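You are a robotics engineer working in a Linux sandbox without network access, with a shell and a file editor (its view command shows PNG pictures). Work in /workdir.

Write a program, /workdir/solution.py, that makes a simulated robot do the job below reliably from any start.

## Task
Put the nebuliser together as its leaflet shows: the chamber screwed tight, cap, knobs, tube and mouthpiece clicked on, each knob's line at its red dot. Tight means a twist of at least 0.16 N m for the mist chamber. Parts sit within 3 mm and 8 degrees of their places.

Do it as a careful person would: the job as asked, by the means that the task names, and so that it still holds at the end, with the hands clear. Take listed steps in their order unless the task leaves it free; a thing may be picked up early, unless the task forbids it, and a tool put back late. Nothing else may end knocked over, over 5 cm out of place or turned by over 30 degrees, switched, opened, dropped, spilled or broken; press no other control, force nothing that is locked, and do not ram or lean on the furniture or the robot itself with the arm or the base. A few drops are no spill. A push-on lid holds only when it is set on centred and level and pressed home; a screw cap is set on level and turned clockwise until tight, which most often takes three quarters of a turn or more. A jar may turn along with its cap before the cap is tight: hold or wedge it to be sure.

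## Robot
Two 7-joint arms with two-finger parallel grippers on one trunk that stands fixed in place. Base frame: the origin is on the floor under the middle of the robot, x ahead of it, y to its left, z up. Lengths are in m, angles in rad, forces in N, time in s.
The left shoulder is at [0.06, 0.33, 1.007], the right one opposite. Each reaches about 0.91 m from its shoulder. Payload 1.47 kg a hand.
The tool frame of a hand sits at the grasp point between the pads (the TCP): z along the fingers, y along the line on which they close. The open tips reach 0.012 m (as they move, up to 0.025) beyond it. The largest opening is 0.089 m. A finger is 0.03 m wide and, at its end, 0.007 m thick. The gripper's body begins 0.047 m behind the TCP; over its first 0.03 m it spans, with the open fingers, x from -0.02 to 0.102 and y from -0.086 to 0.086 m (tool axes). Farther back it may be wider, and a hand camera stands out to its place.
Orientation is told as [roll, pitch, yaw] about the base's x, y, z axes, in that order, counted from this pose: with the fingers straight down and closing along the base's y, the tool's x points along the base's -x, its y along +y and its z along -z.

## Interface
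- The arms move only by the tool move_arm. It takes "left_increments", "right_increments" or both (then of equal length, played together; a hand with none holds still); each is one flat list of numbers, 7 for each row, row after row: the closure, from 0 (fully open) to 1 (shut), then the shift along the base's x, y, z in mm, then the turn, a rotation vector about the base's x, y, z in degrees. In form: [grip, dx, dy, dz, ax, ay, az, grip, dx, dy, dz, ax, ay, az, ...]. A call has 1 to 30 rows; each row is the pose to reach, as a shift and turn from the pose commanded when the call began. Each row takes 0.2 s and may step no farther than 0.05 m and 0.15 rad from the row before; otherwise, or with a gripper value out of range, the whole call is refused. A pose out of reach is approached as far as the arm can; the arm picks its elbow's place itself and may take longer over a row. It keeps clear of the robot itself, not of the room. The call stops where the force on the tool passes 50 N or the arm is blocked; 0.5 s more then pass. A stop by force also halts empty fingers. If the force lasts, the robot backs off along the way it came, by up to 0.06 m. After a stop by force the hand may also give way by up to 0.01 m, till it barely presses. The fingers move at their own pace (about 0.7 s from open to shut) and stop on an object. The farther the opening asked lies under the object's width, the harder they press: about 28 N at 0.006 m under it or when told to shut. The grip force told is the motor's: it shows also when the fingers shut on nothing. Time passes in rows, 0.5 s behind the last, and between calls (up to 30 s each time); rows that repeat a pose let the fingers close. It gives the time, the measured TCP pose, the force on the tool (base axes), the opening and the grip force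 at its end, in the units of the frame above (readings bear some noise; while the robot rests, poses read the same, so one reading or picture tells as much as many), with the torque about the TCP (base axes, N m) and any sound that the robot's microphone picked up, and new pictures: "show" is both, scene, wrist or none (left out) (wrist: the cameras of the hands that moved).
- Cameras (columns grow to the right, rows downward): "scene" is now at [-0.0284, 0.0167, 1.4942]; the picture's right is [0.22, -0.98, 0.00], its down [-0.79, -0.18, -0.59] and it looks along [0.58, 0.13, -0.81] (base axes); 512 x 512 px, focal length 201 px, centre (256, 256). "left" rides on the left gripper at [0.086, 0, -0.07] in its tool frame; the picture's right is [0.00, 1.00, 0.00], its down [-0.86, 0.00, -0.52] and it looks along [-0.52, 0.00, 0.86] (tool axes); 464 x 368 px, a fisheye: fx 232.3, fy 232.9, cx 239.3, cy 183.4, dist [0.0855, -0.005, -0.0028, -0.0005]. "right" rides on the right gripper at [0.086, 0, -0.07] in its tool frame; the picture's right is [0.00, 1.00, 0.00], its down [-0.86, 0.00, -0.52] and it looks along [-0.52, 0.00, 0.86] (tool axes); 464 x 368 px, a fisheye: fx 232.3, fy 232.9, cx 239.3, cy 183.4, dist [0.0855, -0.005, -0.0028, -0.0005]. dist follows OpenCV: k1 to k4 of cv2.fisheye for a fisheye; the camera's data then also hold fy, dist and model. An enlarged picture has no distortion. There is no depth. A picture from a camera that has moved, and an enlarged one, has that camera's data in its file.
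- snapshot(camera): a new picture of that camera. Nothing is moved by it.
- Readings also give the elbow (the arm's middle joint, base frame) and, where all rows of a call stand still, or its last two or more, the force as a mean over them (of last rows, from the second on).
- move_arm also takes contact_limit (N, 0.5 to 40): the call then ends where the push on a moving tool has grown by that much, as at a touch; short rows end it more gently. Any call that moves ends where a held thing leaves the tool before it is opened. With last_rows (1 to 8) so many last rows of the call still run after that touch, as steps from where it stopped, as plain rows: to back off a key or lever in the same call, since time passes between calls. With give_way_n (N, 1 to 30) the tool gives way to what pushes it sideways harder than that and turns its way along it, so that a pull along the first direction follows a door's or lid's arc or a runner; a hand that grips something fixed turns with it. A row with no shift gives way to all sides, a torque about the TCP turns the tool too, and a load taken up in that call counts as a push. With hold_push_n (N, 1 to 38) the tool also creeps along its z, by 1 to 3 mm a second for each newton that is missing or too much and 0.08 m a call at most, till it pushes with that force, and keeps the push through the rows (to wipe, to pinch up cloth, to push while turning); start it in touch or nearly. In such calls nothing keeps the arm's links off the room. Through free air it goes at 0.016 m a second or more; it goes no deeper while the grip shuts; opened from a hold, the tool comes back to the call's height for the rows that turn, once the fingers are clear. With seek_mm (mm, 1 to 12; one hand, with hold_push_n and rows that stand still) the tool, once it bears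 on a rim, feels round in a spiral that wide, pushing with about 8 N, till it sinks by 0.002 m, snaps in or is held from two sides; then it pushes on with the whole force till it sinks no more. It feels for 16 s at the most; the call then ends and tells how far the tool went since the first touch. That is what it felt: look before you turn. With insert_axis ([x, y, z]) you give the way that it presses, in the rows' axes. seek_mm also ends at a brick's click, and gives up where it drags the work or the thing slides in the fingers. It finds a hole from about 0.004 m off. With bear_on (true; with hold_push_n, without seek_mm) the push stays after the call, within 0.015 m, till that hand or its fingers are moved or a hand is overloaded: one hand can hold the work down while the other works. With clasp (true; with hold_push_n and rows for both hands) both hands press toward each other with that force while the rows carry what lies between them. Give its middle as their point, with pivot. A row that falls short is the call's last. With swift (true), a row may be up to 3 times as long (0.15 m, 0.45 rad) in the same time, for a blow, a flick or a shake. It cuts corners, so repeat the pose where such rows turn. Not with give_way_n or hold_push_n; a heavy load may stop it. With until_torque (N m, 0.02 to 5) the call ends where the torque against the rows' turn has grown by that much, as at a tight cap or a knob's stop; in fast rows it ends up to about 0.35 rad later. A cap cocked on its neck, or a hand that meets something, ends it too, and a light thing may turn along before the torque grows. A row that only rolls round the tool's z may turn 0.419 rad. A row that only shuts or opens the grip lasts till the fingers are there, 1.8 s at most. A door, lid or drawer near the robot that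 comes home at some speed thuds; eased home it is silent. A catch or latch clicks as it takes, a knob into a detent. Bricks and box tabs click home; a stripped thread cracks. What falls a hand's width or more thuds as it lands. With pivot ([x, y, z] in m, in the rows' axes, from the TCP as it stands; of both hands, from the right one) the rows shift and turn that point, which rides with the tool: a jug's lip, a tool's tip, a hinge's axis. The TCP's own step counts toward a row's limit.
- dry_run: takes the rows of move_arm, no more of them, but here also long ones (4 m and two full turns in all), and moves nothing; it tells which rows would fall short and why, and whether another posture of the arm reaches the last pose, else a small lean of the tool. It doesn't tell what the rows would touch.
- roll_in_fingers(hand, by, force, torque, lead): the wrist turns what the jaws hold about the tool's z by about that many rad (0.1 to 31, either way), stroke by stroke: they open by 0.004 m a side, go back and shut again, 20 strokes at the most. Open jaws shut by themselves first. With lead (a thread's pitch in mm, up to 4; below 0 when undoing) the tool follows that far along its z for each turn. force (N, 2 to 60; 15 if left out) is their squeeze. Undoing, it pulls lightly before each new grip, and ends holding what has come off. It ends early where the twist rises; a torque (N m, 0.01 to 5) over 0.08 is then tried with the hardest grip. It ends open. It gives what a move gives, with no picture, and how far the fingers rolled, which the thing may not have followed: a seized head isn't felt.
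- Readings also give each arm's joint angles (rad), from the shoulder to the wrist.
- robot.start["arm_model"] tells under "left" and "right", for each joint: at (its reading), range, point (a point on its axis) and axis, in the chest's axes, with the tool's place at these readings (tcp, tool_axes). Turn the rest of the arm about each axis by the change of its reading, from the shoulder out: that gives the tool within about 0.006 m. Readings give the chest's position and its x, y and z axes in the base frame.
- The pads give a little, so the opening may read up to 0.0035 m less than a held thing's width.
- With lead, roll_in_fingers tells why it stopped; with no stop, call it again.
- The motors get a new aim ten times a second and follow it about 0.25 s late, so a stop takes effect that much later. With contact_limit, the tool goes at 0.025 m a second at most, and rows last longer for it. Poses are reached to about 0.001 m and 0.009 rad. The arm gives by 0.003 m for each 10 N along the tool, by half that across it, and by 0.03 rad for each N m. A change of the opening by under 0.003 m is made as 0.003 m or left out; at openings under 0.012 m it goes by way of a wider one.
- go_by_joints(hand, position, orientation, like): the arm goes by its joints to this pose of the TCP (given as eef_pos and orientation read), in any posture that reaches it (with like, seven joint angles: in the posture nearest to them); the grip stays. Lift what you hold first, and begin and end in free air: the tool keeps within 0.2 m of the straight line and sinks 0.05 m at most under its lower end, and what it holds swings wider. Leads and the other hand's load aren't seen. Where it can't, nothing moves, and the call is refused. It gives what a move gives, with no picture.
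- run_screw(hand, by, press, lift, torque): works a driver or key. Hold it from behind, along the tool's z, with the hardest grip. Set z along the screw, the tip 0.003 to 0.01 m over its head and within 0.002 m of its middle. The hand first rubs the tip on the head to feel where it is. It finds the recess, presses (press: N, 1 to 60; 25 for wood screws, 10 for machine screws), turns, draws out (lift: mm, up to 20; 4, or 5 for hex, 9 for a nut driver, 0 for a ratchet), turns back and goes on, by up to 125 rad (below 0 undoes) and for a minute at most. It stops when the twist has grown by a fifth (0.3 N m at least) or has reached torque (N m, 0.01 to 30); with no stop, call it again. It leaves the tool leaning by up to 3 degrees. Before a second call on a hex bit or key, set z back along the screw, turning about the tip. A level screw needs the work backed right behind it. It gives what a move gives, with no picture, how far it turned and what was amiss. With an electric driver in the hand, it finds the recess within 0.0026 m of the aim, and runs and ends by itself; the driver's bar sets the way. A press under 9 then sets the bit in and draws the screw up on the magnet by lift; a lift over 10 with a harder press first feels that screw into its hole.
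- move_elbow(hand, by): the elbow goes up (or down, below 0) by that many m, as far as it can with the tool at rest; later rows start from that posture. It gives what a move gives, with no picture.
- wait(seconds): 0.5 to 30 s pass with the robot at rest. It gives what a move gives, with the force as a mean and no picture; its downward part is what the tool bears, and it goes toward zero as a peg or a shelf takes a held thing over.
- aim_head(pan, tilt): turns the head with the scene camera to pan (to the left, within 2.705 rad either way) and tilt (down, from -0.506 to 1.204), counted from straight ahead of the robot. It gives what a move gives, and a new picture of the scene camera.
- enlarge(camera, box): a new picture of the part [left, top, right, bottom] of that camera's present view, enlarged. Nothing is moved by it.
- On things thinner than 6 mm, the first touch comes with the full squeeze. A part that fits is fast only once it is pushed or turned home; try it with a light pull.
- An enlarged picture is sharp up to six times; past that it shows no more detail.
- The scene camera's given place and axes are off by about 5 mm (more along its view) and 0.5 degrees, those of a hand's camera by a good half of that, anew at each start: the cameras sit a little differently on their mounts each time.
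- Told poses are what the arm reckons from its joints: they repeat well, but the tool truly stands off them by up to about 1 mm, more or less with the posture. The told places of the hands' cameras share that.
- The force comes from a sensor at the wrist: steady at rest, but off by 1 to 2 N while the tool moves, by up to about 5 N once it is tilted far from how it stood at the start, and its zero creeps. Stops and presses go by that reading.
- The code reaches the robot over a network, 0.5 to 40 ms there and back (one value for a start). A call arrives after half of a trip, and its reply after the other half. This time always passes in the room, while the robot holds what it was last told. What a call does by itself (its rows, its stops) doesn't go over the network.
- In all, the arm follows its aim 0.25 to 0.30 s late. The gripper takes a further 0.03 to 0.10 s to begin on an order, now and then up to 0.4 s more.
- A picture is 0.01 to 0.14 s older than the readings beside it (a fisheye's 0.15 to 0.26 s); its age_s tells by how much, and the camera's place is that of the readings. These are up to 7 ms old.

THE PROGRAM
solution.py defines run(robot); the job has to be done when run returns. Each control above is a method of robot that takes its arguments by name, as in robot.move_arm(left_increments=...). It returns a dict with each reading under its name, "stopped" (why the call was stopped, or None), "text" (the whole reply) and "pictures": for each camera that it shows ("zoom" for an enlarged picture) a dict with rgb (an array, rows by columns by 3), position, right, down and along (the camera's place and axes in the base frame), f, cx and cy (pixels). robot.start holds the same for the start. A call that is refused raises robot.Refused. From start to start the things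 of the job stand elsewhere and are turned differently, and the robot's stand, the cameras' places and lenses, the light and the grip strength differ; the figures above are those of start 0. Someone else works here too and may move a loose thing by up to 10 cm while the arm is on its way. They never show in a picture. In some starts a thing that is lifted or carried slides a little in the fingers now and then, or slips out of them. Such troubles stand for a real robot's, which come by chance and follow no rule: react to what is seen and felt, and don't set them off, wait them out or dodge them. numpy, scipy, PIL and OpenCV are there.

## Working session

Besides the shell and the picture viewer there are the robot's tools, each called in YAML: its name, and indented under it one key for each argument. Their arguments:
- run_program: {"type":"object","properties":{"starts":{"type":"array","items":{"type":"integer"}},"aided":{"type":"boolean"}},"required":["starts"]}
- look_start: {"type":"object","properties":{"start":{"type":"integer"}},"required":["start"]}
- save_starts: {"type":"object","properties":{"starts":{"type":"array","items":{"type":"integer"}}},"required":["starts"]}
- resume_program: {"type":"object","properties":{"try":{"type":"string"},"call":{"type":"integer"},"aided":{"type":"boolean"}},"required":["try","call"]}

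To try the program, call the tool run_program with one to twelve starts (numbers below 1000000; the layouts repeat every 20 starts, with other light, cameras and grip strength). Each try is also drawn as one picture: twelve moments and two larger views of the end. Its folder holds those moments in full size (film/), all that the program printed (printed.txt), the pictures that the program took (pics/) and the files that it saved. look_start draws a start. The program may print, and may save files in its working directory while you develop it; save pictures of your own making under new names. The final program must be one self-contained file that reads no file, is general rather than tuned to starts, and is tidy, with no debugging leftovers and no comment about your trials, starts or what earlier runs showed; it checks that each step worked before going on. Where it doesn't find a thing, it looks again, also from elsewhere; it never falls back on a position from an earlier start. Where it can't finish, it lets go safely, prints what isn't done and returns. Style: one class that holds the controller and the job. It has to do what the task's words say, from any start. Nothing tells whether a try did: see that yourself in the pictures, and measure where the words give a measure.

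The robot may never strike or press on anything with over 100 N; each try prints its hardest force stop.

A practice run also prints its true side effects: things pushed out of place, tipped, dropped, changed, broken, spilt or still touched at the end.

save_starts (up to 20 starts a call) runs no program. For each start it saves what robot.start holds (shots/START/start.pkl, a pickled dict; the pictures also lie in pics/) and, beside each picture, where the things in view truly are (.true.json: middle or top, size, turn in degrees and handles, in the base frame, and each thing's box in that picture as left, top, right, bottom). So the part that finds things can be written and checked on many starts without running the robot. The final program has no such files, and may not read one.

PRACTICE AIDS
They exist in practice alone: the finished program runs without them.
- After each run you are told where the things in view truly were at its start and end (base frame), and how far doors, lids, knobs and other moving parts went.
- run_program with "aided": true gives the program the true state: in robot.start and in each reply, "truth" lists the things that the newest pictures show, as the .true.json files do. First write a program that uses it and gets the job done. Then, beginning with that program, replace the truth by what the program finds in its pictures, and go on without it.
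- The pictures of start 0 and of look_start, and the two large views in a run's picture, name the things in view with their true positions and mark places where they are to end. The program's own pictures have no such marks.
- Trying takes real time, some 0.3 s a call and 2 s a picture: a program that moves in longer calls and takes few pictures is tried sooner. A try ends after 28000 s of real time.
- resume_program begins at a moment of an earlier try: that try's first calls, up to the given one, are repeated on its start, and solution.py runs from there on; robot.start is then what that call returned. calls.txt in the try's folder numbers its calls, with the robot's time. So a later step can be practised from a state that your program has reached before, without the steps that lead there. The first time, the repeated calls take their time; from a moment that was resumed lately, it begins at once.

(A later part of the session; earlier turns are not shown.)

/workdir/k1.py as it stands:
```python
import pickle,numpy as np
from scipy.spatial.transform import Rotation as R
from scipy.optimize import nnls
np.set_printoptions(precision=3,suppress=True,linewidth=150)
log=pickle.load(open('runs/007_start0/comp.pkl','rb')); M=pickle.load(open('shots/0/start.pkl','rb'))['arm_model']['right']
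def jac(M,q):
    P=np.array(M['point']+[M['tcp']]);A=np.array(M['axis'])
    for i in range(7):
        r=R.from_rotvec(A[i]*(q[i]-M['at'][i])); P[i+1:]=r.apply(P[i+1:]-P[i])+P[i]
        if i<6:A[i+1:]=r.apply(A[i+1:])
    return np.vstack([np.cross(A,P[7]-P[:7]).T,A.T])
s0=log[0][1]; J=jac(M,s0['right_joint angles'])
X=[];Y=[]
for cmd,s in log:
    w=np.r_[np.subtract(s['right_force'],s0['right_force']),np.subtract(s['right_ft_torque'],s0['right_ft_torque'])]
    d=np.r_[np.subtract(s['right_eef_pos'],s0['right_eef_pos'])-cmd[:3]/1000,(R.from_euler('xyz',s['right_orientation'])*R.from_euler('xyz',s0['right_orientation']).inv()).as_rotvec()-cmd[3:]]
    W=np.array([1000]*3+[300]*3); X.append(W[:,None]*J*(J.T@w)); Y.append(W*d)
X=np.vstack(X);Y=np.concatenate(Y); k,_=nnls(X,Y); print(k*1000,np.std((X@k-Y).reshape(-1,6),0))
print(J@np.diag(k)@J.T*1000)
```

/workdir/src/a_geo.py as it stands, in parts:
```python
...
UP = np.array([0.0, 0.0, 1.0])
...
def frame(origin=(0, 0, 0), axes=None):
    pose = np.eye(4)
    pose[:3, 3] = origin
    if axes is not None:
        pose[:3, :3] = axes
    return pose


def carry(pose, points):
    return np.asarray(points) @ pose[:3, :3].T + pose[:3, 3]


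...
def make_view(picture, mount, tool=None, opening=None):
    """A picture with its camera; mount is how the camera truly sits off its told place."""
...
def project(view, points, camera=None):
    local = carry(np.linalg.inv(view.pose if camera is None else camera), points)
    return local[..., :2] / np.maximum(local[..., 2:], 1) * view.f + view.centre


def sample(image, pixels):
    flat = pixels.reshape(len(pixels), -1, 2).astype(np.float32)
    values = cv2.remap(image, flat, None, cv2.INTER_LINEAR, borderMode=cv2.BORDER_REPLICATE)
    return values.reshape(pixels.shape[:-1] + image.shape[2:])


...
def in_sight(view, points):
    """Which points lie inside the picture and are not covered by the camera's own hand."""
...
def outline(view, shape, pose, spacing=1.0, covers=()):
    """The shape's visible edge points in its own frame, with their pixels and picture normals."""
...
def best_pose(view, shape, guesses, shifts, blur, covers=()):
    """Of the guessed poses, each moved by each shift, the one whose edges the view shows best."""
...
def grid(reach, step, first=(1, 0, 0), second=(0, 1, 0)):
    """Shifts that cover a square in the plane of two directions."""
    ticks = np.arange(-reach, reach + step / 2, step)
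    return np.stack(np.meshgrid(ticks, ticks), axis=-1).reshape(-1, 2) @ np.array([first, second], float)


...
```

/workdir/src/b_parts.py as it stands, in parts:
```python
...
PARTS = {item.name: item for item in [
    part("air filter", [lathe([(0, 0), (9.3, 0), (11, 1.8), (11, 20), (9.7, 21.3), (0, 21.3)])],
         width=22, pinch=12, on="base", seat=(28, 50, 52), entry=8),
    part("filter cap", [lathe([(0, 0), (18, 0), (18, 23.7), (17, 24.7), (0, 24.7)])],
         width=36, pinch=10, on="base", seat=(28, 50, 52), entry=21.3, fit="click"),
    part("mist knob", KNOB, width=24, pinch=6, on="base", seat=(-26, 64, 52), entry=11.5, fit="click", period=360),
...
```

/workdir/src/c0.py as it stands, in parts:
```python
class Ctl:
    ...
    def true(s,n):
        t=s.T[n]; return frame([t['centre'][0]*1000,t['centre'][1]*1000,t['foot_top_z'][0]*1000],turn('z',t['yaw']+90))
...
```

```bash
cd /workdir && cat e3.py && echo ------- && cat e4.py && echo ------- && cat e5.py && echo ------ && cat e6.py && echo ----- && cat s1.py mont.py v2.py
```

```text
def run(robot):
    c=Ctl(robot)
    for h,sg in(('left',1),('right',-1)):
        p=leaning(np.array([550,330*sg,980.]),0,20,89)
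        c.call('go_by_joints',hand=h,position=(p[:3,3]/1000).tolist(),orientation=Rotation.from_matrix(p[:3,:3]@np.diag([-1.,1,-1])).as_euler('xyz').tolist(),like=[0,0,0,2.0,0,0.8,0])
    h='right'
    for w,t in((25,0),(25,15),(25,30),(25,45),(50,0),(60,0),(0,0)):
        c.move(h,leaning(np.array([560,-30,768.]),0,t,w),opening=w,rest=3)
        c.move(h,leaning(np.array([560,-30,745.]),0,t,w),pace=1,contact_limit=2)
        print('probe',w,t,round(c.width(h),1),np.round(carry(c.tool(h),[-3,0,finger_reach(w)])[2]-750.8,2),c.force(h))
        if t==0 and w==25: c.show(h)
        c.move(h,raised(c.tool(h),20))
    c.move(h,raised(c.tool(h),100))
    base=c.calibrate(h,c.true('nebuliser base'))
    placed=[]
    for n in list(PARTS)[:4]:
        P=PARTS[n]; pose=c.true(n); az,tilt=30,27; print('=====',n)
        g=leaning(carry(pose,[0,0,P.pinch]),az,tilt,P.width)
        c.move(h,raised(g,90),raised(g,30),opening=P.width+24,rest=3)
        v=c.look(h,carry(pose,[0,0,P.height*.7]),P.radius+15)
        pose,sc=best_pose(v,P.shape,[pose],grid(10,1),1.0)
        pose,sh=fit_pose([v],P.shape,pose,[3,3,.3,0,0,.2*bool(P.period)]); print('seen',sc,sh,fmt(pose),fmt(c.true(n))); c.draw(v,[(P.shape,pose)],n)
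        g=leaning(carry(pose,[0,0,P.pinch]),az,tilt,P.width)
        c.move(h,g,contact_limit=5,rest=1); c.show(h,'down'); c.settle(h,g); print(np.round(c.tool(h)[:3,3]-g[:3,3],2))
        c.move(h,opening=P.width-(3 if P.fit=='loose' else 9),rest=2); c.show(h,'grip')
        hold=np.linalg.inv(c.tool(h))@pose
        seat=base@frame(P.seat); t=seat@np.linalg.inv(hold)
        look=frame(turn('z',az)@[-40,0,P.entry+22])@t
        up=c.tool(h).copy(); up[2,3]=look[2,3]
        c.move(h,up,look,rest=3); c.show(h,'look')
        v=c.look(h,carry(base,[0,0,55]),90); held=c.tool(h)@hold
        b2,sh=fit_pose([v],BASE,base,[2,2,.3,0,0,.02],covers=[(P.shape,held)]+placed); print('base',sh,fmt(b2)); base=b2
        c.draw(v,[(P.shape,held),(BASE,base)],n)
        seat=base@frame(P.seat); t=seat@np.linalg.inv(hold)
        c.move(h,raised(t,P.entry+22),raised(t,P.entry+4),rest=3); held=c.tool(h)@hold
        v=c.look(h,carry(held,[0,0,P.height*.7]),P.radius+15); R=c.tool(h)[:3,:3]
        sl=np.zeros((6,5)); sl[:3,:3]=R*[1,.4,1]; sl[3:,3]=R[:,1]*.03; sl[3:,4]=held[:3,2]*.05*bool(P.period)
        h2,sh=fit_pose([v],P.shape,held,sl); print('held',sh,fmt(h2),np.round(h2[:3,3]-held[:3,3],2),c.T[n]['centre']); c.draw(v,[(P.shape,h2)],n)
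        c.settle(h,raised(t,P.entry+4))
        c.move(h,raised(t,-2),pace=2,contact_limit=3); c.show(h,'touch'); print('gap',np.round(c.tool(h)[:3,3]-t[:3,3],2),c.T[n]['foot_top_z'])
        if P.fit=='click':
            for i in range(10):
                c.move(h,raised(c.tool(h),-2),pace=1,rest=1); c.show(h,'push %s'%np.round(c.tool(h)[:3,3]-t[:3,3],2))
                if c.force(h)[2]>33 or 'click' in c.state['text']: break
            for i in range(3):
                if c.force(h)[2]<2: break
                c.move(h,raised(c.tool(h),c.force(h)[2]*.25)); c.show(h,'ease %s'%np.round(c.tool(h)[:3,3]-t[:3,3],2))
        c.move(h,opening=P.width+12,rest=1)
        c.move(h,raised(c.tool(h),45),rest=3)
        v=c.look(h,carry(seat,[0,0,P.height*.7]),P.radius+15)
        p2,sh=fit_pose([v],P.shape,seat,[1,1,3,.03,.03,.1*bool(P.period)]); print('placed',sh,fmt(np.linalg.inv(seat)@p2),{k:c.T[n][k] for k in('centre','foot_top_z','yaw','tilt')}); c.draw(v,[(P.shape,p2)],n)
        placed.append((P.shape,seat))
-------
import pickle
def run(robot):
    c=Ctl(robot); h='right'
    c.mount[h]=nudged(np.eye(4),np.array([-1.8,-1.72,-.72,-.0022,-.0012,-.003]))
    base=frame((680,19.5,750.5),turn('z',-.6))
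    P=PARTS['timer knob']; g=leaning(carry(base@frame(P.seat),[0,0,8]),30,27,24)
    c.move(h,g,opening=40,contact_limit=5); c.settle(h,g); c.move(h,opening=15,rest=2)
    log=[]; cmd=np.zeros(6); rad=turn('z',30)[:,0]
    def inc(d):
        nonlocal cmd
        cmd=cmd+d; c.move(h,nudged(c.tool(h),np.array(d,float)),rest=2); c.show(h,str(np.round(cmd[:3],1))+str(c.state[h+'_orientation'])); log.append((cmd.copy(),{k:v for k,v in c.state.items() if k not in('truth','pictures')}))
    inc(np.zeros(6))
    for i in range(8):
        f=c.force(h); inc(np.r_[-3*(UP+.35*rad)+.1*f*[1,1,0],0,0,0])
    for k in range(6):
        for sg in(1,-2,1): inc(np.eye(6)[k]*sg*(1.0 if k<3 else .01))
    inc(-cmd)
    pickle.dump(log,open('comp.pkl','wb'))
    c.move(h,opening=40,rest=1); c.move(h,raised(c.tool(h),60),leaning(np.array([600,-300,900.]),0,20,40))
    h='left'
    base=c.calibrate(h,base)
    placed=[(PARTS[n].shape,base@frame(PARTS[n].seat)) for n in list(PARTS)[1:4]]
    for n in list(PARTS)[4:8]:
        P=PARTS[n]; pose=c.true(n); az,tilt=-30,20; print('=====',n)
        if 'cham' in n: az,tilt=5,27
        for k in range(2):
            pose=c.true(n)
            g=leaning(carry(pose,[0,0,P.pinch]),az,tilt,P.width)
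            c.move(h,raised(g,90),raised(g,P.height-P.pinch+20),opening=P.width+24,rest=3)
            v=c.look(h,carry(pose,[0,0,P.height*.7]),P.radius+15)
            if np.linalg.norm(pose-c.true(n))<5: break
        pose,sc=best_pose(v,P.shape,[pose],grid(10,1),1.0)
        pose,sh=fit_pose([v],P.shape,pose,[3,3,.3,0,0,.2*bool(P.period)]); print('seen',sc,sh,fmt(pose),fmt(c.true(n))); c.draw(v,[(P.shape,pose)],n)
        g=leaning(carry(pose,[0,0,P.pinch]),az,tilt,P.width)
        c.move(h,g,contact_limit=5,rest=1); c.settle(h,g)
        c.move(h,opening=P.width-(3 if P.fit=='loose' else 9),rest=2); c.show(h,'grip')
        hold=np.linalg.inv(c.tool(h))@pose
        seat=base@frame(P.seat); t=seat@np.linalg.inv(hold)
        look=frame(turn('z',az)@[-30-P.radius,0,P.entry+22])@t
        up=c.tool(h).copy(); up[2,3]=look[2,3]
        c.move(h,up,look,rest=3); c.show(h,'look')
        v=c.look(h,carry(base,[0,0,55]),90); held=c.tool(h)@hold
        b2,sh=fit_pose([v],BASE,base,[2,2,.3,0,0,.02],covers=[(P.shape,held)]+placed); print('base',sh,fmt(b2)); base=b2
        c.draw(v,[(P.shape,held),(BASE,base)],n)
        seat=base@frame(P.seat); t=seat@np.linalg.inv(hold)
        c.move(h,raised(t,P.entry+22),raised(t,P.entry+4),rest=3); held=c.tool(h)@hold
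        v=c.look(h,carry(held,[0,0,P.height*.7]),P.radius+15); R=c.tool(h)[:3,:3]
        sl=np.zeros((6,5)); sl[:3,:3]=R*[1,.4,1]; sl[3:,3]=R[:,1]*.03; sl[3:,4]=held[:3,2]*.05*bool(P.period)
        h2,sh=fit_pose([v],P.shape,held,sl); print('held',sh,fmt(h2),np.round(h2[:3,3]-held[:3,3],2),c.T[n]['centre']); c.draw(v,[(P.shape,h2)],n)
        c.settle(h,raised(t,P.entry+4))
        c.move(h,raised(t,-4),pace=2,contact_limit=3); c.show(h,'touch'); print('gap',np.round(c.tool(h)[:3,3]-t[:3,3],2),c.T[n]['foot_top_z'])
        if P.fit=='screw': print('hold',hold.tolist(),'base',base.tolist(),'mount',c.mount[h].tolist()); break
        c.move(h,opening=P.width+12,rest=1)
        c.move(h,raised(c.tool(h),45),rest=3)
        v=c.look(h,carry(seat,[0,0,P.height*.7]),P.radius+15)
        p2,sh=fit_pose([v],P.shape,seat,[1,1,3,.03,.03,.1*bool(P.period)]); print('placed',sh,fmt(np.linalg.inv(seat)@p2),{k:c.T[n][k] for k in('centre','foot_top_z','yaw','tilt')}); c.draw(v,[(P.shape,p2)],n)
        placed.append((P.shape,seat))
-------
def run(robot):
    c=Ctl(robot); h='left'; c.opening[h]=50
    hold=np.array([[0.887852748849759, 0.07617979735870946, 0.453777627075545, -24.38043745201901], [0.08458377854022821, -0.9964147771227764, 0.0017822287242496159, 0], [0.4522865029688416, 0.036799869643164146, -0.8911131739720055, 52.9959915241721], [0.0, 0.0, 0.0, 1.0]])
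    def tr(*ns):
        c.call('snapshot',camera='left'); return [(n[-5:],c.T[n]['centre'],c.T[n]['yaw'],c.T[n]['tilt']) for n in ns]
    t0=c.tool(h)
    t=frame((-.7,.8,0))@t0
    c.move(h,raised(t,2)); c.settle(h,raised(t,2)); f0=c.force(h); T0=np.array(c.state[h+'_ft_torque'])
    c.move(h,raised(t,-30),pace=2,contact_limit=3); c.show(h,'touch'); print(np.round(c.tool(h)[:3,3]-t0[:3,3],2),tr('mist chamber'))
    rad=turn('z',-30)[:,0]
    def bear(n):
        f=c.force(h)-f0; c.move(h,nudged(c.tool(h),np.r_[-(n-f[2])*(UP+.37*rad)+.15*f*[1,1,0],(n-f[2])*.0018*np.cross(UP,rad)]),rest=1)
    def twist():
        r=(c.tool(h)[:3,3]-(c.tool(h)@hold)[:3,3])/1000
        return round(c.state[h+'_ft_torque'][2]-T0[2]+np.cross(r,c.force(h)-f0)[2],3)
    done=False
    for k in range(16):
        bear(6 if k<2 else 3)
        ctr=(c.tool(h)@hold)[:3,3]
        t=c.tool(h)
        r=c.move(h,*[frame(ctr)@frame(axes=turn('z',-a))@frame(-ctr)@t for a in np.arange(1,17)*5],until_torque=0.16)
        c.show(h,'turn %.0f tw %s foot %s'%(heading(c.tool(h)),twist(),np.round((c.tool(h)@hold)[:3,3],1)))
        if k%3==0: print(tr('mist chamber','nebuliser base'))
        if r['stopped'] or twist()>.3: done=True; break
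        bear(0); ctr=(c.tool(h)@hold)[:3,3]
        c.move(h,opening=72)
        c.move(h,*[leaning(ctr+35*UP,a,27,60) for a in np.linspace(heading(c.tool(h)),10,13)[1:]])
        c.move(h,opening=50)
    print(tr('mist chamber','nebuliser base'))
    for j in range(22):
        t=c.tool(h); c.move(h,frame(ctr)@frame(axes=turn('z',-2))@frame(-ctr)@t,rest=2)
        c.show(h,'more %.1f tw %s'%(heading(c.tool(h)),twist()))
        if j%3==2: print(tr('mist chamber','nebuliser base'))
        if twist()>.8: break
------
import pickle
def run(robot):
    c=Ctl(robot); log={}
    for h,sg in(('left',1),('right',-1)):
        p=leaning(np.array([550,380*sg,960.]),0,20,89)
        c.call('go_by_joints',hand=h,position=(p[:3,3]/1000).tolist(),orientation=Rotation.from_matrix(p[:3,:3]@np.diag([-1.,1,-1])).as_euler('xyz').tolist(),like=[0,0,0,2.0,0,0.8,0])
        print(c.state[h+'_joint angles'],end=' ')
    log['wide']=c.call('aim_head',pan=0,tilt=0.8)['pictures']['scene']
    v=make_view(log['wide'],np.eye(4)); base=c.true('nebuliser base')
    def z(P,size):
        l,t=(project(v,P)-size/2).astype(int).tolist(); return c.call('enlarge',camera='scene',box=[l,t,l+size,t+size])['pictures']['zoom']
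    log['zooms']=[z(carry(base,p),86) for p in([0,0,30],[0,170,20],[0,-170,20],[300,100,120])]
    log['wrist']=[]
    for h,sg in(('left',1),('right',-1)):
        c.move(h,leaning(carry(base,[-70,160*sg,190]),0,25,89),rest=2)
        log['wrist'].append((c.call('enlarge',camera=h,box=[74,18,404,348])['pictures']['zoom'],c.tool(h)))
    log['T']={n:c.true(n) for n in c.T if 'foot_top_z' in c.T[n]}
    pickle.dump(log,open('survey.pkl','wb'))
-----
exec(open('src/a_geo.py').read()+open('src/b_parts.py').read())
import pickle,glob
from v2 import tile
np.set_printoptions(precision=2,suppress=True,linewidth=150)
ims=[];col={n:[] for n in PARTS}
for f in sorted(glob.glob('runs/*/survey.pkl')):
    d=pickle.load(open(f,'rb')); ims.append(cv2.resize(d['zooms'][3]['rgb'],(380,380),interpolation=cv2.INTER_AREA)[50:330])
    for k,p in enumerate(d['zooms'][1:3]+[w[0] for w in d['wrist']]):
        v=make_view(p,np.eye(4)); B=d['T']['nebuliser base']
        g=carry(B,grid(130,10)*[1,2,1]); g=g[in_sight(v,g)]; board=np.median(sample(v.rgb,project(v,g)),0)
        if k%2==0: print(board,end='')
        for n,P in PARTS.items():
            if not in_sight(v,d['T'][n][None,:3,3])[0] or (d['T'][n][1,3]>20)!=(k%2==0): continue
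            pose,sc=best_pose(v,P.shape,[d['T'][n]],grid(24,1),1.)
            px=outline(v,P.shape,pose)[1]; m=np.zeros(v.rgb.shape[:2],np.uint8); cv2.fillConvexPoly(m,cv2.convexHull(px.astype(np.int32)),1)
            L=np.log((v.rgb[cv2.erode(m,np.ones((5,5)))>0]+8)/(board+8)); q=np.c_[L[:,0]-L[:,1],L[:,2]-L[:,1],L.max(1)]
            col[n].append(np.r_[np.median(q,0),np.percentile(q[:,2],[15,85]),sc])
print()
for n,c in col.items(): print('%16s'%n,np.mean(c,0),np.std(c,0),len(c))
tile(ims+[cv2.resize(p['rgb'],(380,380),interpolation=cv2.INTER_AREA)[50:330] for p in d['zooms'][1:3]+[w[0] for w in d['wrist']]],4)
import sys,glob
from PIL import Image, ImageDraw
def mont(files,cols=3,out='m.png',rot=True,scale=1):
    ims=[Image.open(f).convert('RGB') for f in files]
    if rot: ims=[i.rotate(180) if i.size!=(512,512) else i for i in ims]
    ims=[i.resize((int(i.width*scale),int(i.height*scale)),Image.LANCZOS) for i in ims]
    w=max(i.width for i in ims);h=max(i.height for i in ims)
    M=Image.new('RGB',(w*cols,h*((len(ims)+cols-1)//cols)))
    for k,i in enumerate(ims):
        ImageDraw.Draw(i).text((2,2),files[k].split('/')[-1],fill=(255,255,0))
        M.paste(i,(w*(k%cols),h*(k//cols)))
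    M.save(out)
if __name__=='__main__':
    mont(sys.argv[3:],int(sys.argv[1]),scale=float(sys.argv[2]))
import pickle,numpy as np,cv2
from scipy.spatial.transform import Rotation as Rot
from scipy.optimize import least_squares
L=pickle.load(open('geo.pkl','rb'))
def tile(ims,cols,out='m.png'):
    h=max(i.shape[0] for i in ims);w=max(i.shape[1] for i in ims)
    M=np.zeros((h*((len(ims)+cols-1)//cols),w*cols,3),np.uint8)
    for k,i in enumerate(ims): M[h*(k//cols):h*(k//cols)+i.shape[0],w*(k%cols):w*(k%cols)+i.shape[1]]=i
    cv2.imwrite(out,M[:,:,::-1])
C={'cup holder ring':(0.595,0.17),'medicine cup':(0.595,0.255),'green baffle':(0.68,0.17),'air filter':(0.68,-0.13),'mist chamber':(0.7,0.255),'ribbed tube':(0.765,0.175),'mouthpiece':(0.76,-0.13),'filter cap':(0.68,-0.2),'mist knob':(0.6,-0.13),'timer knob':(0.6,-0.2)}
def cam(p,c):
    A=np.array([p['right'],p['down'],p['along']]); U,_,V=np.linalg.svd(A);A=U@V
    return p['position']+c[:3]@A, Rot.from_rotvec(c[3:]).as_matrix()@A
def proj(p,c,P):
    o,A=cam(p,c); q=(P-o)@A.T
    return q[...,:2]/q[...,2:]*p['f']+[p['cx'],p['cy']]-0.5
obs=[]
for t,h,p in L:
    if 'socket' in t:
        im=p['rgb'].astype(float); m=(im[...,0]>1.8*im[...,1])&(im[...,0]>70)&(im[...,2]>0.7*im[...,1])
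        n,lab,st,ce=cv2.connectedComponentsWithStats(m.astype(np.uint8))
        for k,P in enumerate([(0.68,0.085,0.805),(0.68,0.04,0.805)]):
            u=proj(p,np.zeros(6),np.array(P)); 
            d=[(np.linalg.norm(ce[i]-u),i) for i in range(1,n) if st[i,4]>30]
            if d and min(d)[0]<45: obs.append((h,p,k,ce[min(d)[1]]))
def res(x):
    c={'left':x[:6],'right':x[6:12]}
    return np.concatenate([proj(p,c[h],x[12+3*k:15+3*k])-u for h,p,k,u in obs]+[x[:12]/np.tile([.003]*3+[.005]*3,2)*0.5])
r=least_squares(res,np.r_[np.zeros(12),0.68,0.085,0.805,0.68,0.04,0.805],x_scale=1e-3)
CAL={'left':r.x[:6],'right':r.x[6:12]}
def grid(im,x0,z1,s):
    im=im.copy(); o=im.copy()
    for x in range(-100,101,5):
        cv2.line(o,(int((x-x0)*s),0),(int((x-x0)*s),im.shape[0]),(255,255,0) if x%10==0 else (255,0,255),1)
    for z in range(-100,101,5):
        cv2.line(o,(0,int((z1-z)*s)),(im.shape[1],int((z1-z)*s)),(255,255,0) if z%10==0 else (255,0,255),1)
    im=cv2.addWeighted(im,0.75,o,0.25,0)
    for z in range(-100,101,10):
        cv2.putText(im,str(z),(0,int((z1-z)*s)),0,0.35,(255,0,0));cv2.putText(im,str(z),(int((z-x0)*s),10),0,0.35,(255,0,0))
    return im
if __name__=='__main__':
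    print(len(obs),np.round(r.x*1000,2),np.round(r.fun,1))
    ims=[]
    for i,c in [(1,None),(2,None),(3,None),(4,None),(7,None),(8,None),(9,None),(10,None)]:
        t,h,p=L[i]; c=np.array([*C[t[5:]],0.751]); o,A=cam(p,CAL[h]); d=c-o; e=np.array([d[1],-d[0],0]);e/=np.linalg.norm(e)
        W={1:50,2:55,3:95,4:75,7:60}.get(i,40); s=380/W; z1=W-8
        X,Z=np.meshgrid(np.arange(380)/s-W/2,z1-np.arange(380)/s)
        u=proj(p,CAL[h],c+X[...,None]*e/1000+Z[...,None]*np.array([0,0,1e-3])).astype(np.float32)
        ims.append(grid(cv2.remap(p['rgb'],u[...,0],u[...,1],cv2.INTER_CUBIC),-W/2,z1,s))
    tile(ims,4)
    ims=[]
    for i,z in((50,0.8048),(50,0.819)):
        t,h,p=L[i]; s=4
        X,Y=np.meshgrid(np.arange(760)/s-95,60-np.arange(480)/s)
        u=proj(p,CAL[h],np.stack([0.69+Y/1000,0.02-X/1000,X*0+z],-1)).astype(np.float32)
        ims.append(grid(cv2.remap(p['rgb'],u[...,0],u[...,1],cv2.INTER_CUBIC),-95,60,s))
    tile(ims,2,'m1.png')
```

View /workdir/m.png

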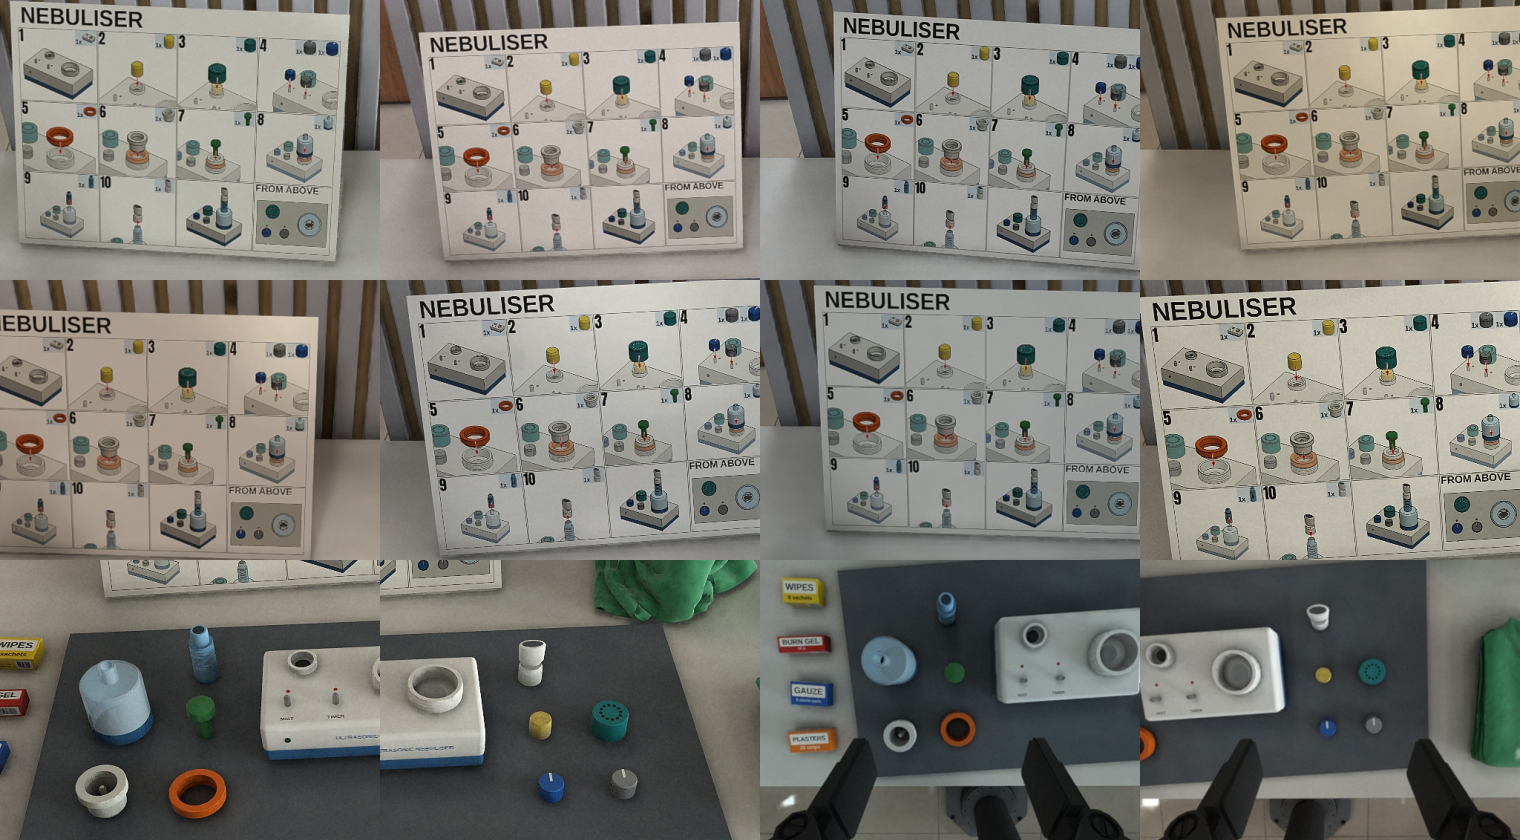

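```bash
cd /workdir && ls runs && ls runs/007_start0 | head -40 && cat shots/0/pics/000_scene.true.json | head -c 3500; ls shots/0 shots/0/pics
```

```text
002_start6
003_start2
004_start7
005_start2
006_start0
007_start0
008_start0
009_start0
010_start1
010_start10
010_start11
010_start12
010_start16
010_start19
010_start3
010_start5
calls.txt
comp.pkl
d043_cup_holder_ring.png
d051_cup_holder_ring.png
d053_cup_holder_ring.png
d059_cup_holder_ring.png
d061_medicine_cup.png
d069_medicine_cup.png
d071_medicine_cup.png
d077_medicine_cup.png
d079_green_baffle.png
d087_green_baffle.png
d089_green_baffle.png
d097_green_baffle.png
d099_mist_chamber.png
d107_mist_chamber.png
d109_mist_chamber.png
film
film.png
pics
printed.txt
solution.py
{"time_s": 0.0, "things": [{"name": "nebuliser base", "centre": [0.679, 0.019, 0.785], "size": [0.18, 0.11, 0.068], "yaw": -90.0, "tilt": 0, "foot_top_z": [0.751, 0.819], "box": [268, 216, 308, 243]}, {"name": "cup holder ring", "centre": [0.585, 0.169, 0.758], "size": [0.052, 0.052, 0.015], "yaw": -90.0, "tilt": 0, "foot_top_z": [0.751, 0.766], "box": [248, 237, 259, 246]}, {"name": "medicine cup", "centre": [0.586, 0.254, 0.766], "size": [0.046, 0.046, 0.031], "yaw": -90.0, "tilt": 0, "foot_top_z": [0.751, 0.782], "box": [232, 232, 241, 242]}, {"name": "green baffle", "centre": [0.67, 0.169, 0.773], "size": [0.027, 0.027, 0.044], "yaw": -90.0, "tilt": 0, "foot_top_z": [0.751, 0.795], "box": [255, 222, 260, 231]}, {"name": "air filter", "centre": [0.668, -0.131, 0.761], "size": [0.022, 0.022, 0.021], "yaw": -90.0, "tilt": 0, "foot_top_z": [0.751, 0.772]}, {"name": "mist chamber", "centre": [0.691, 0.253, 0.791], "size": [0.06, 0.06, 0.08], "yaw": -90.0, "tilt": 0, "foot_top_z": [0.751, 0.831], "box": [236, 212, 248, 229]}, {"name": "ribbed tube",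 "centre": [0.755, 0.173, 0.782], "size": [0.025, 0.025, 0.063], "yaw": -90.0, "tilt": 0, "foot_top_z": [0.751, 0.814], "box": [258, 208, 263, 220]}, {"name": "mouthpiece", "centre": [0.748, -0.132, 0.775], "size": [0.028, 0.025, 0.049], "yaw": -90.0, "tilt": 0, "foot_top_z": [0.751, 0.8], "box": [316, 220, 323, 230]}, {"name": "filter cap", "centre": [0.668, -0.201, 0.763], "size": [0.036, 0.036, 0.025], "yaw": -90.0, "tilt": 0, "foot_top_z": [0.751, 0.776], "box": [329, 236, 338, 245]}, {"name": "mist knob", "centre": [0.588, -0.131, 0.759], "size": [0.024, 0.024, 0.017], "yaw": -90.0, "tilt": 0, "foot_top_z": [0.751, 0.768]}, {"name": "timer knob", "centre": [0.588, -0.201, 0.759], "size": [0.024, 0.024, 0.017], "yaw": -90.0, "tilt": 0, "foot_top_z": [0.751, 0.768], "box": [330, 251, 336, 257]}, {"name": "plaster pack", "centre": [0.565, 0.42, 0.748], "size": [0.066, 0.034, 0.017], "yaw": -87.0, "tilt": 0, "foot_top_z": [0.74, 0.757], "box": [196, 234, 211, 242]}, {"name": "folded green t-shirt", "centre": [0.661, -0.425, 0.771], "size": [0.189, 0.229, 0.021], "yaw": -89.0, "tilt": 0, "foot_top_z": [0.761, 0.782], "box": [361, 232, 409, 270]}, {"name": "folded green t-shirt", "centre": [0.66, -0.434, 0.75], "size": [0.189, 0.229, 0.021], "yaw": -91.0, "tilt": 0, "foot_top_z": [0.738, 0.762], "box": [362, 237, 407, 275]}, {"name": "nebuliser parts board", "centre": [0.669, 0.019, 0.751], "size": [0.62, 0.32, 0.023], "yaw": -90.0, "tilt": 0, "foot_top_z": [0.74, 0.763], "box": [217, 208, 354, 274]}, {"name": "gauze pack", "centre": [0.64, 0.415, 0.748], "size": [0.056, 0.036, 0.017], "yaw": -94.0, "tilt": 0, "foot_top_z": [0.74, 0.757], "box": [203, 223, 216, 232]}]}shots/0:
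pics
start.pkl

shots/0/pics:
000_left.json
000_left.png
000_left.true.json
000_right.json
000_right.png
000_right.true.json
000_scene.json
000_scene.png
000_scene.true.json
```

```bash
cd /workdir && python3 - <<'E'
import pickle,json,numpy as np
for s in range(20):
    d=pickle.load(open(f'shots/{s}/start.pkl','rb'))
    T={t['name']:t for t in json.load(open(f'shots/{s}/pics/000_scene.true.json'))['things']}
    b=T.get('nebuliser base'); print(s,b and (b['centre'],b['yaw'],b['foot_top_z']),d['chest position'],d['left_eef_pos'],d['right_eef_pos'])
print(d.keys())
for h in ('left','right'):
    print(d['arm_model'][h])
E
grep -rn "dry_run" runs/*/calls.txt | head -3; grep -n "dry" e1.py e2.py lib0.py k1.py | head; grep -n -i "fall short\|reach" runs/00*/printed.txt | cut -c1-600 | head -8
```

```text
0 ([0.679, 0.019, 0.785], -90.0, [0.751, 0.819]) [0.0001, -0.0002, 1.007] [0.4215, 0.1909, 1.0712] [0.404, -0.2256, 1.0447]
1 ([0.684, 0.032, 0.785], -91.0, [0.751, 0.819]) [0.0001, 0.0001, 1.0071] [0.4273, 0.1777, 1.0196] [0.4145, -0.2063, 1.0214]
2 ([0.69, 0.02, 0.785], -90.0, [0.751, 0.819]) [-0.0, -0.0001, 1.007] [0.4288, 0.1754, 1.0707] [0.4353, -0.1576, 1.0559]
3 ([0.696, 0.025, 0.785], -87.0, [0.751, 0.819]) [-0.0001, 0.0, 1.0068] [0.44, 0.6799, 0.9888] [0.4263, -0.1801, 1.0774]
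4 ([0.694, 0.04, 0.785], -88.0, [0.751, 0.819]) [0.0, -0.0001, 1.007] [0.4291, 0.174, 1.0261] [0.4241, -0.1849, 1.0503]
5 ([0.69, 0.043, 0.785], -86.0, [0.751, 0.819]) [-0.0001, 0.0002, 1.0072] [0.4367, 0.1516, 1.0664] [0.4355, -0.1583, 1.0474]
6 ([0.685, 0.03, 0.785], -92.0, [0.751, 0.819]) [-0.0, 0.0, 1.007] [0.3525, 0.6037, 1.0523] [0.3664, -0.139, 1.1063]
7 ([0.69, 0.02, 0.785], -90.0, [0.751, 0.819]) [0.0, 0.0, 1.0072] [0.4287, 0.1741, 1.0659] [0.4124, -0.209, 1.0382]
8 ([0.689, 0.024, 0.785], -88.0, [0.751, 0.819]) [0.0001, 0.0, 1.007] [0.4202, 0.1939, 1.0852] [0.4324, -0.1656, 1.0497]
9 ([0.683, 0.024, 0.785], -88.0, [0.751, 0.819]) [0.0, -0.0, 1.0069] [0.4403, 0.6796, 0.9894] [0.4154, -0.2058, 1.0673]
10 ([0.698, 0.036, 0.785], -88.0, [0.751, 0.819]) [-0.0001, 0.0001, 1.0069] [0.3504, 0.6061, 1.0381] [0.4227, -0.1891, 1.0604]
11 ([0.7, 0.044, 0.785], -87.0, [0.751, 0.819]) [0.0001, 0.0001, 1.007] [0.4552, 0.2021, 1.0185] [0.4386, -0.1475, 1.0361]
12 ([0.683, 0.027, 0.785], -88.0, [0.751, 0.819]) [-0.0001, -0.0001, 1.007] [0.4297, 0.1724, 1.0251] [0.3731, -0.1178, 1.1136]
13 ([0.692, 0.014, 0.785], -88.0, [0.751, 0.819]) [-0.0001, 0.0001, 1.0072] [0.4178, 0.1992, 1.0302] [0.4157, -0.2039, 1.024]
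14 ([0.684, 0.016, 0.785], -90.0, [0.751, 0.819]) [-0.0, 0.0001, 1.0071] [0.3596, 0.1554, 1.0947] [0.4224, -0.1891, 1.0778]
15 ([0.686, 0.023, 0.785], -88.0, [0.751, 0.819]) [0.0002, 0.0001, 1.007] [0.4402, 0.6781, 0.9889] [0.3476, -0.1801, 1.1183]
16 ([0.678, 0.025, 0.785], -92.0, [0.751, 0.819]) [0.0001, -0.0, 1.0072] [0.4396, 0.6799, 0.9891] [0.4312, -0.1676, 1.0665]
17 ([0.689, 0.037, 0.785], -90.0, [0.751, 0.819]) [-0.0001, 0.0001, 1.0071] [0.4321, 0.1662, 1.0695] [0.3694, -0.129, 1.0868]
18 ([0.68, 0.015, 0.785], -88.0, [0.751, 0.819]) [0.0, 0.0002, 1.0069] [0.4407, 0.1407, 1.0643] [0.4125, -0.2102, 1.0859]
19 ([0.683, 0.039, 0.785], -89.0, [0.751, 0.819]) [0.0003, 0.0, 1.0071] [0.4338, 0.1605, 1.0697] [0.3678, -0.1356, 1.1055]
dict_keys(['stopped', 'text', 't', 'left_eef_pos', 'left_orientation', 'left_force', 'left_ft_torque', 'left_grip_width', 'left_finger_force', 'left_joint angles', 'left_elbow', 'right_eef_pos', 'right_orientation', 'right_force', 'right_ft_torque', 'right_grip_width', 'right_finger_force', 'right_joint angles', 'right_elbow', 'chest position', 'chest axes', 'head pan, tilt', 'pictures', 'arm_model'])
{'at': [0.69447, -0.23963, -0.23527, 1.99002, -0.05637, 1.38527, -2.66669], 'range': [[-3.05433, 3.05433], [-2.02458, 2.05949], [-3.05433, 3.05433], [-0.05236, 3.15905], [-3.05433, 3.05433], [-1.65806, 3.10669], [-3.05433, 3.05433]], 'point': [[0.06, 0.33, 0.0], [0.06, 0.33, 0.0], [0.0066, 0.3745, 0.2846], [0.0525, 0.3522, 0.2967], [0.3664, 0.1952, 0.3095], [0.3664, 0.1952, 0.3095], [0.4339, 0.1604, 0.2125]], 'axis': [[0.0, 0.0, -1.0], [0.64, 0.7684, 0.0], [0.1823, -0.1519, -0.9714], [0.4483, 0.8922, -0.0553], [-0.8735, 0.4504, 0.1847], [0.4583, 0.8888, 0.0001], [0.0001, -0.0002, 1.0]], 'slides': [False, False, False, False, False, False, False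], 'tcp': [0.4339, 0.1605, 0.0627], 'tool_axes': [[-1.0, 0.0012, 0.0001], [0.0012, 1.0, 0.0002], [-0.0001, 0.0002, -1.0]]}
{'at': [1.01107, -0.40527, -0.34575, 2.01289, -0.13526, 1.51512, -2.43927], 'range': [[-3.05433, 3.05433], [-2.02458, 2.05949], [-3.05433, 3.05433], [-0.05236, 3.15905], [-3.05433, 3.05433], [-1.65806, 3.10669], [-3.05433, 3.05433]], 'point': [[0.06, -0.33, 0.0], [0.06, -0.33, 0.0], [-0.0013, -0.4279, 0.2693], [0.0378, -0.3989, 0.2887], [0.3096, -0.1839, 0.3456], [0.3096, -0.1839, 0.3456], [0.3677, -0.1352, 0.2484]], 'axis': [[0.0, 0.0, 1.0], [-0.8474, 0.531, 0.0], [-0.2094, -0.3341, 0.919], [-0.6319, 0.7635, 0.1336], [0.7641, 0.6425, -0.0579], [-0.6436, 0.7653, -0.0011], [-0.001, -0.0022, -1.0]], 'slides': [False, False, False, False, False, False, False], 'tcp': [0.3675, -0.1355, 0.0986], 'tool_axes': [[-1.0, 0.0032, 0.001], [0.0032, 1.0, -0.0022], [-0.001, -0.0022, -1.0]]}
runs/003_start2/printed.txt:34:ribbed tube left t 13.0 [0.7578, 0.184, 0.8797] [0.005, 0.0, 0.0] F [0.1, 0.1, -0.5] T [-0.03, 0.01, -0.01] w 0.0888 0.1 stop None {'left hand out of reach, approached as far as the arm can': 'row 3 (row 3: the arm is stretched; short by 0.011 m and 0.0 rad)', "left joints allow a turn about the tool's z of": [0.175, -6.109]}
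runs/003_start2/printed.txt:36:mouthpiece right t 20.4 [0.7393, -0.1316, 0.8597] [0.002, 0.002, 0.005] F [0.1, 0.2, -0.1] T [-0.03, 0.01, 0.0] w 0.0888 0.1 stop None {'right hand out of reach, approached as far as the arm can': 'row 2 (row 2: joint 1 at its end (1 is at the shoulder); short by 0.021 m and 0.0 rad)', "right joints allow a turn about the tool's z of": [5.585, -0.524]}
```

```bash
cd /workdir && cat > f1.py <<'E'
exec(open('src/a_geo.py').read()+open('src/b_parts.py').read())
import pickle,glob,time
from v2 import tile
np.set_printoptions(precision=2,suppress=True,linewidth=170)
TINT=dict(zip(PARTS,[[.17,-.72,.75],[-.87,-.04,.18],[-.48,.49,.53],[.05,-.03,.42],[.76,-.74,.5],[.07,-.08,.7],[-.53,-.51,.17],[-.08,.05,.65],[-.23,.14,.3],[.05,-.06,.7]]))
def peaks(image,gap,count):
    top=(image==cv2.dilate(image,np.ones((2*gap+1,)*2))); idx=np.flatnonzero(top)
    return idx[np.argsort(-image.flat[idx])][:count]
def likeness(view,ground,tint):
    r,g,b=np.moveaxis(np.log((view.rgb+8)/(ground+8)),-1,0); tint=np.array(tint)
    spread=0.09+0.3*np.linalg.norm(tint[:2])
    hue=np.exp(-0.5*((r-g-tint[0])**2+(b-g-tint[1])**2)/spread**2)
    light=np.maximum(np.maximum(r,g),b)
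    stands_out=np.clip(np.maximum(light/0.3,np.hypot(r-g,b-g)/0.25)-0.3,0,1)
    return (hue*stands_out*np.exp(-0.5*((light-tint[2])/0.6)**2)).astype(np.float32)
def spots(view,P,B,ground):
    like=likeness(view,ground,TINT[P.name])
    cells=carry(B,grid(360,4)).reshape(181,181,3)
    seen=in_sight(SimpleNamespace(**{**vars(view),'tool':None}),cells.reshape(-1,3)+UP*P.height*.6).reshape(181,181)
    flat=sample(like,project(view,cells+UP*P.height*.6))*seen
    s=P.radius/4*.7
    blob=cv2.GaussianBlur(flat,(0,0),s)-cv2.GaussianBlur(flat,(0,0),2*s)
    out=[]
    for i in peaks(blob*seen,int(P.radius/4)+1,6):
        if blob.flat[i]<0.05: break
        pose,sc=best_pose(view,P.shape,[frame(cells.reshape(-1,3)[i],B[:3,:3])],grid(15,1),1.)
        px=outline(view,P.shape,pose,2.5)[1]
        if len(px)<8: continue
        m=np.zeros(view.rgb.shape[:2],np.uint8); cv2.fillConvexPoly(m,cv2.convexHull(px.astype(np.int32)),1)
        out.append((pose,sc,like[m>0].mean()))
    return out
R={n:[[],[]] for n in PARTS}
for f in sorted(glob.glob('runs/*/survey.pkl')):
    d=pickle.load(open(f,'rb')); t=time.time()
    for k,p in enumerate(d['zooms'][1:3]+[w[0] for w in d['wrist']]):
        v=make_view(p,np.eye(4),d['wrist'][k-2][1] if k>1 else None,89); B=d['T']['nebuliser base']
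        g=carry(B,grid(130,10)*[1,2,1]); g=g[in_sight(v,g)]; board=np.median(sample(v.rgb,project(v,g)),0)
        for n,P in PARTS.items():
            for pose,sc,c in spots(v,P,B,board):
                near=min(d['T'],key=lambda m:np.linalg.norm(d['T'][m][:3,3]-pose[:3,3]))
                R[n][int(np.linalg.norm(pose[:3,3]-d['T'][n][:3,3])>22)].append((round(float(sc*c**.5),2),round(float(sc),2),round(float(c),2),k,near[:12]))
    print(f,time.time()-t)
for n,(a,b) in R.items(): print(n,len(a),'\n   true',sorted(a)[:3],sorted(a)[-1],'\n   false',sorted(b)[-3:])
E
python3 f1.py
```

```text
runs/010_start1/survey.pkl 9.76641583442688
runs/010_start10/survey.pkl 8.363794088363647
runs/010_start11/survey.pkl 7.102679491043091
runs/010_start12/survey.pkl 7.232809543609619
runs/010_start16/survey.pkl 10.355410099029541
runs/010_start19/survey.pkl 10.657381772994995
runs/010_start3/survey.pkl 11.12972116470337
runs/010_start5/survey.pkl 7.275063514709473
air filter 16 
   true [(0.54, 0.63, 0.73, 1, 'air filter'), (0.59, 0.69, 0.72, 1, 'air filter'), (0.61, 0.72, 0.71, 1, 'air filter')] (0.81, 0.88, 0.83, 3, 'air filter') 
   false [(0.21, 0.36, 0.32, 0, 'medicine cup'), (0.22, 0.33, 0.42, 2, 'wipe pack'), (0.26, 0.52, 0.25, 0, 'plaster pack')]
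filter cap 16 
   true [(0.59, 0.69, 0.73, 1, 'filter cap'), (0.63, 0.69, 0.84, 3, 'filter cap'), (0.63, 0.7, 0.82, 3, 'filter cap')] (0.72, 0.8, 0.81, 1, 'filter cap') 
   false [(0.23, 0.39, 0.35, 3, 'mouthpiece'), (0.23, 0.4, 0.34, 3, 'mouthpiece'), (0.25, 0.43, 0.34, 3, 'mouthpiece')]
mist knob 17 
   true [(0.38, 0.66, 0.33, 2, 'mist knob'), (0.46, 0.55, 0.72, 3, 'mist knob'), (0.46, 0.56, 0.69, 3, 'mist knob')] (0.62, 0.7, 0.78, 1, 'mist knob') 
   false [(0.2, 0.42, 0.22, 2, 'ribbed tube'), (0.2, 0.43, 0.21, 2, 'ribbed tube'), (0.23, 0.43, 0.28, 0, 'gauze pack')]
timer knob 16 
   true [(0.36, 0.51, 0.5, 1, 'timer knob'), (0.38, 0.54, 0.51, 1, 'timer knob'), (0.4, 0.52, 0.58, 1, 'timer knob')] (0.5, 0.61, 0.69, 3, 'timer knob') 
   false [(0.33, 0.35, 0.85, 1, 'mouthpiece'), (0.33, 0.36, 0.84, 1, 'mouthpiece'), (0.34, 0.4, 0.7, 3, 'cup holder r')]
cup holder ring 23 
   true [(0.21, 0.39, 0.29, 3, 'cup holder r'), (0.22, 0.37, 0.35, 3, 'cup holder r'), (0.23, 0.41, 0.31, 3, 'cup holder r')] (0.64, 0.85, 0.57, 0, 'cup holder r') 
   false [(0.19, 0.32, 0.34, 0, 'plaster pack'), (0.23, 0.34, 0.47, 0, 'plaster pack'), (0.32, 0.44, 0.52, 0, 'plaster pack')]
medicine cup 4 
   true [(0.42, 0.54, 0.63, 0, 'medicine cup'), (0.53, 0.65, 0.68, 0, 'medicine cup'), (0.56, 0.67, 0.7, 0, 'medicine cup')] (0.56, 0.68, 0.67, 0, 'medicine cup') 
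   false [(0.34, 0.35, 0.93, 2, 'mist knob'), (0.35, 0.39, 0.81, 2, 'mist knob'), (0.44, 0.6, 0.53, 3, 'cup holder r')]
green baffle 16 
   true [(0.51, 0.58, 0.75, 0, 'green baffle'), (0.55, 0.64, 0.75, 0, 'green baffle'), (0.57, 0.66, 0.74, 0, 'green baffle')] (0.7, 0.75, 0.89, 2, 'green baffle') 
   false [(0.25, 0.52, 0.22, 3, 'filter cap'), (0.25, 0.52, 0.24, 3, 'filter cap'), (0.28, 0.31, 0.84, 3, 'mouthpiece')]
mist chamber 16 
   true [(0.49, 0.56, 0.77, 2, 'mist chamber'), (0.52, 0.61, 0.73, 0, 'mist chamber'), (0.56, 0.66, 0.72, 0, 'mist chamber')] (0.67, 0.71, 0.9, 2, 'mist chamber') 
   false [(0.11, 0.22, 0.27, 2, 'nebuliser ba'), (0.13, 0.28, 0.21, 3, 'timer knob'), (0.17, 0.32, 0.28, 3, 'timer knob')]
ribbed tube 16 
   true [(0.28, 0.34, 0.67, 0, 'ribbed tube'), (0.31, 0.37, 0.68, 0, 'ribbed tube'), (0.31, 0.38, 0.69, 0, 'ribbed tube')] (0.58, 0.68, 0.74, 0, 'ribbed tube') 
   false [(0.19, 0.27, 0.47, 0, 'mist chamber'), (0.2, 0.29, 0.5, 0, 'mist chamber'), (0.25, 0.3, 0.66, 0, 'ribbed tube')]
mouthpiece 16 
   true [(0.24, 0.28, 0.75, 1, 'mouthpiece'), (0.31, 0.36, 0.74, 1, 'mouthpiece'), (0.34, 0.38, 0.8, 1, 'mouthpiece')] (0.66, 0.75, 0.78, 3, 'mouthpiece') 
   false [(0.24, 0.25, 0.91, 0, 'ribbed tube'), (0.34, 0.4, 0.73, 1, 'mouthpiece'), (0.39, 0.41, 0.88, 3, 'folded green')]
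```

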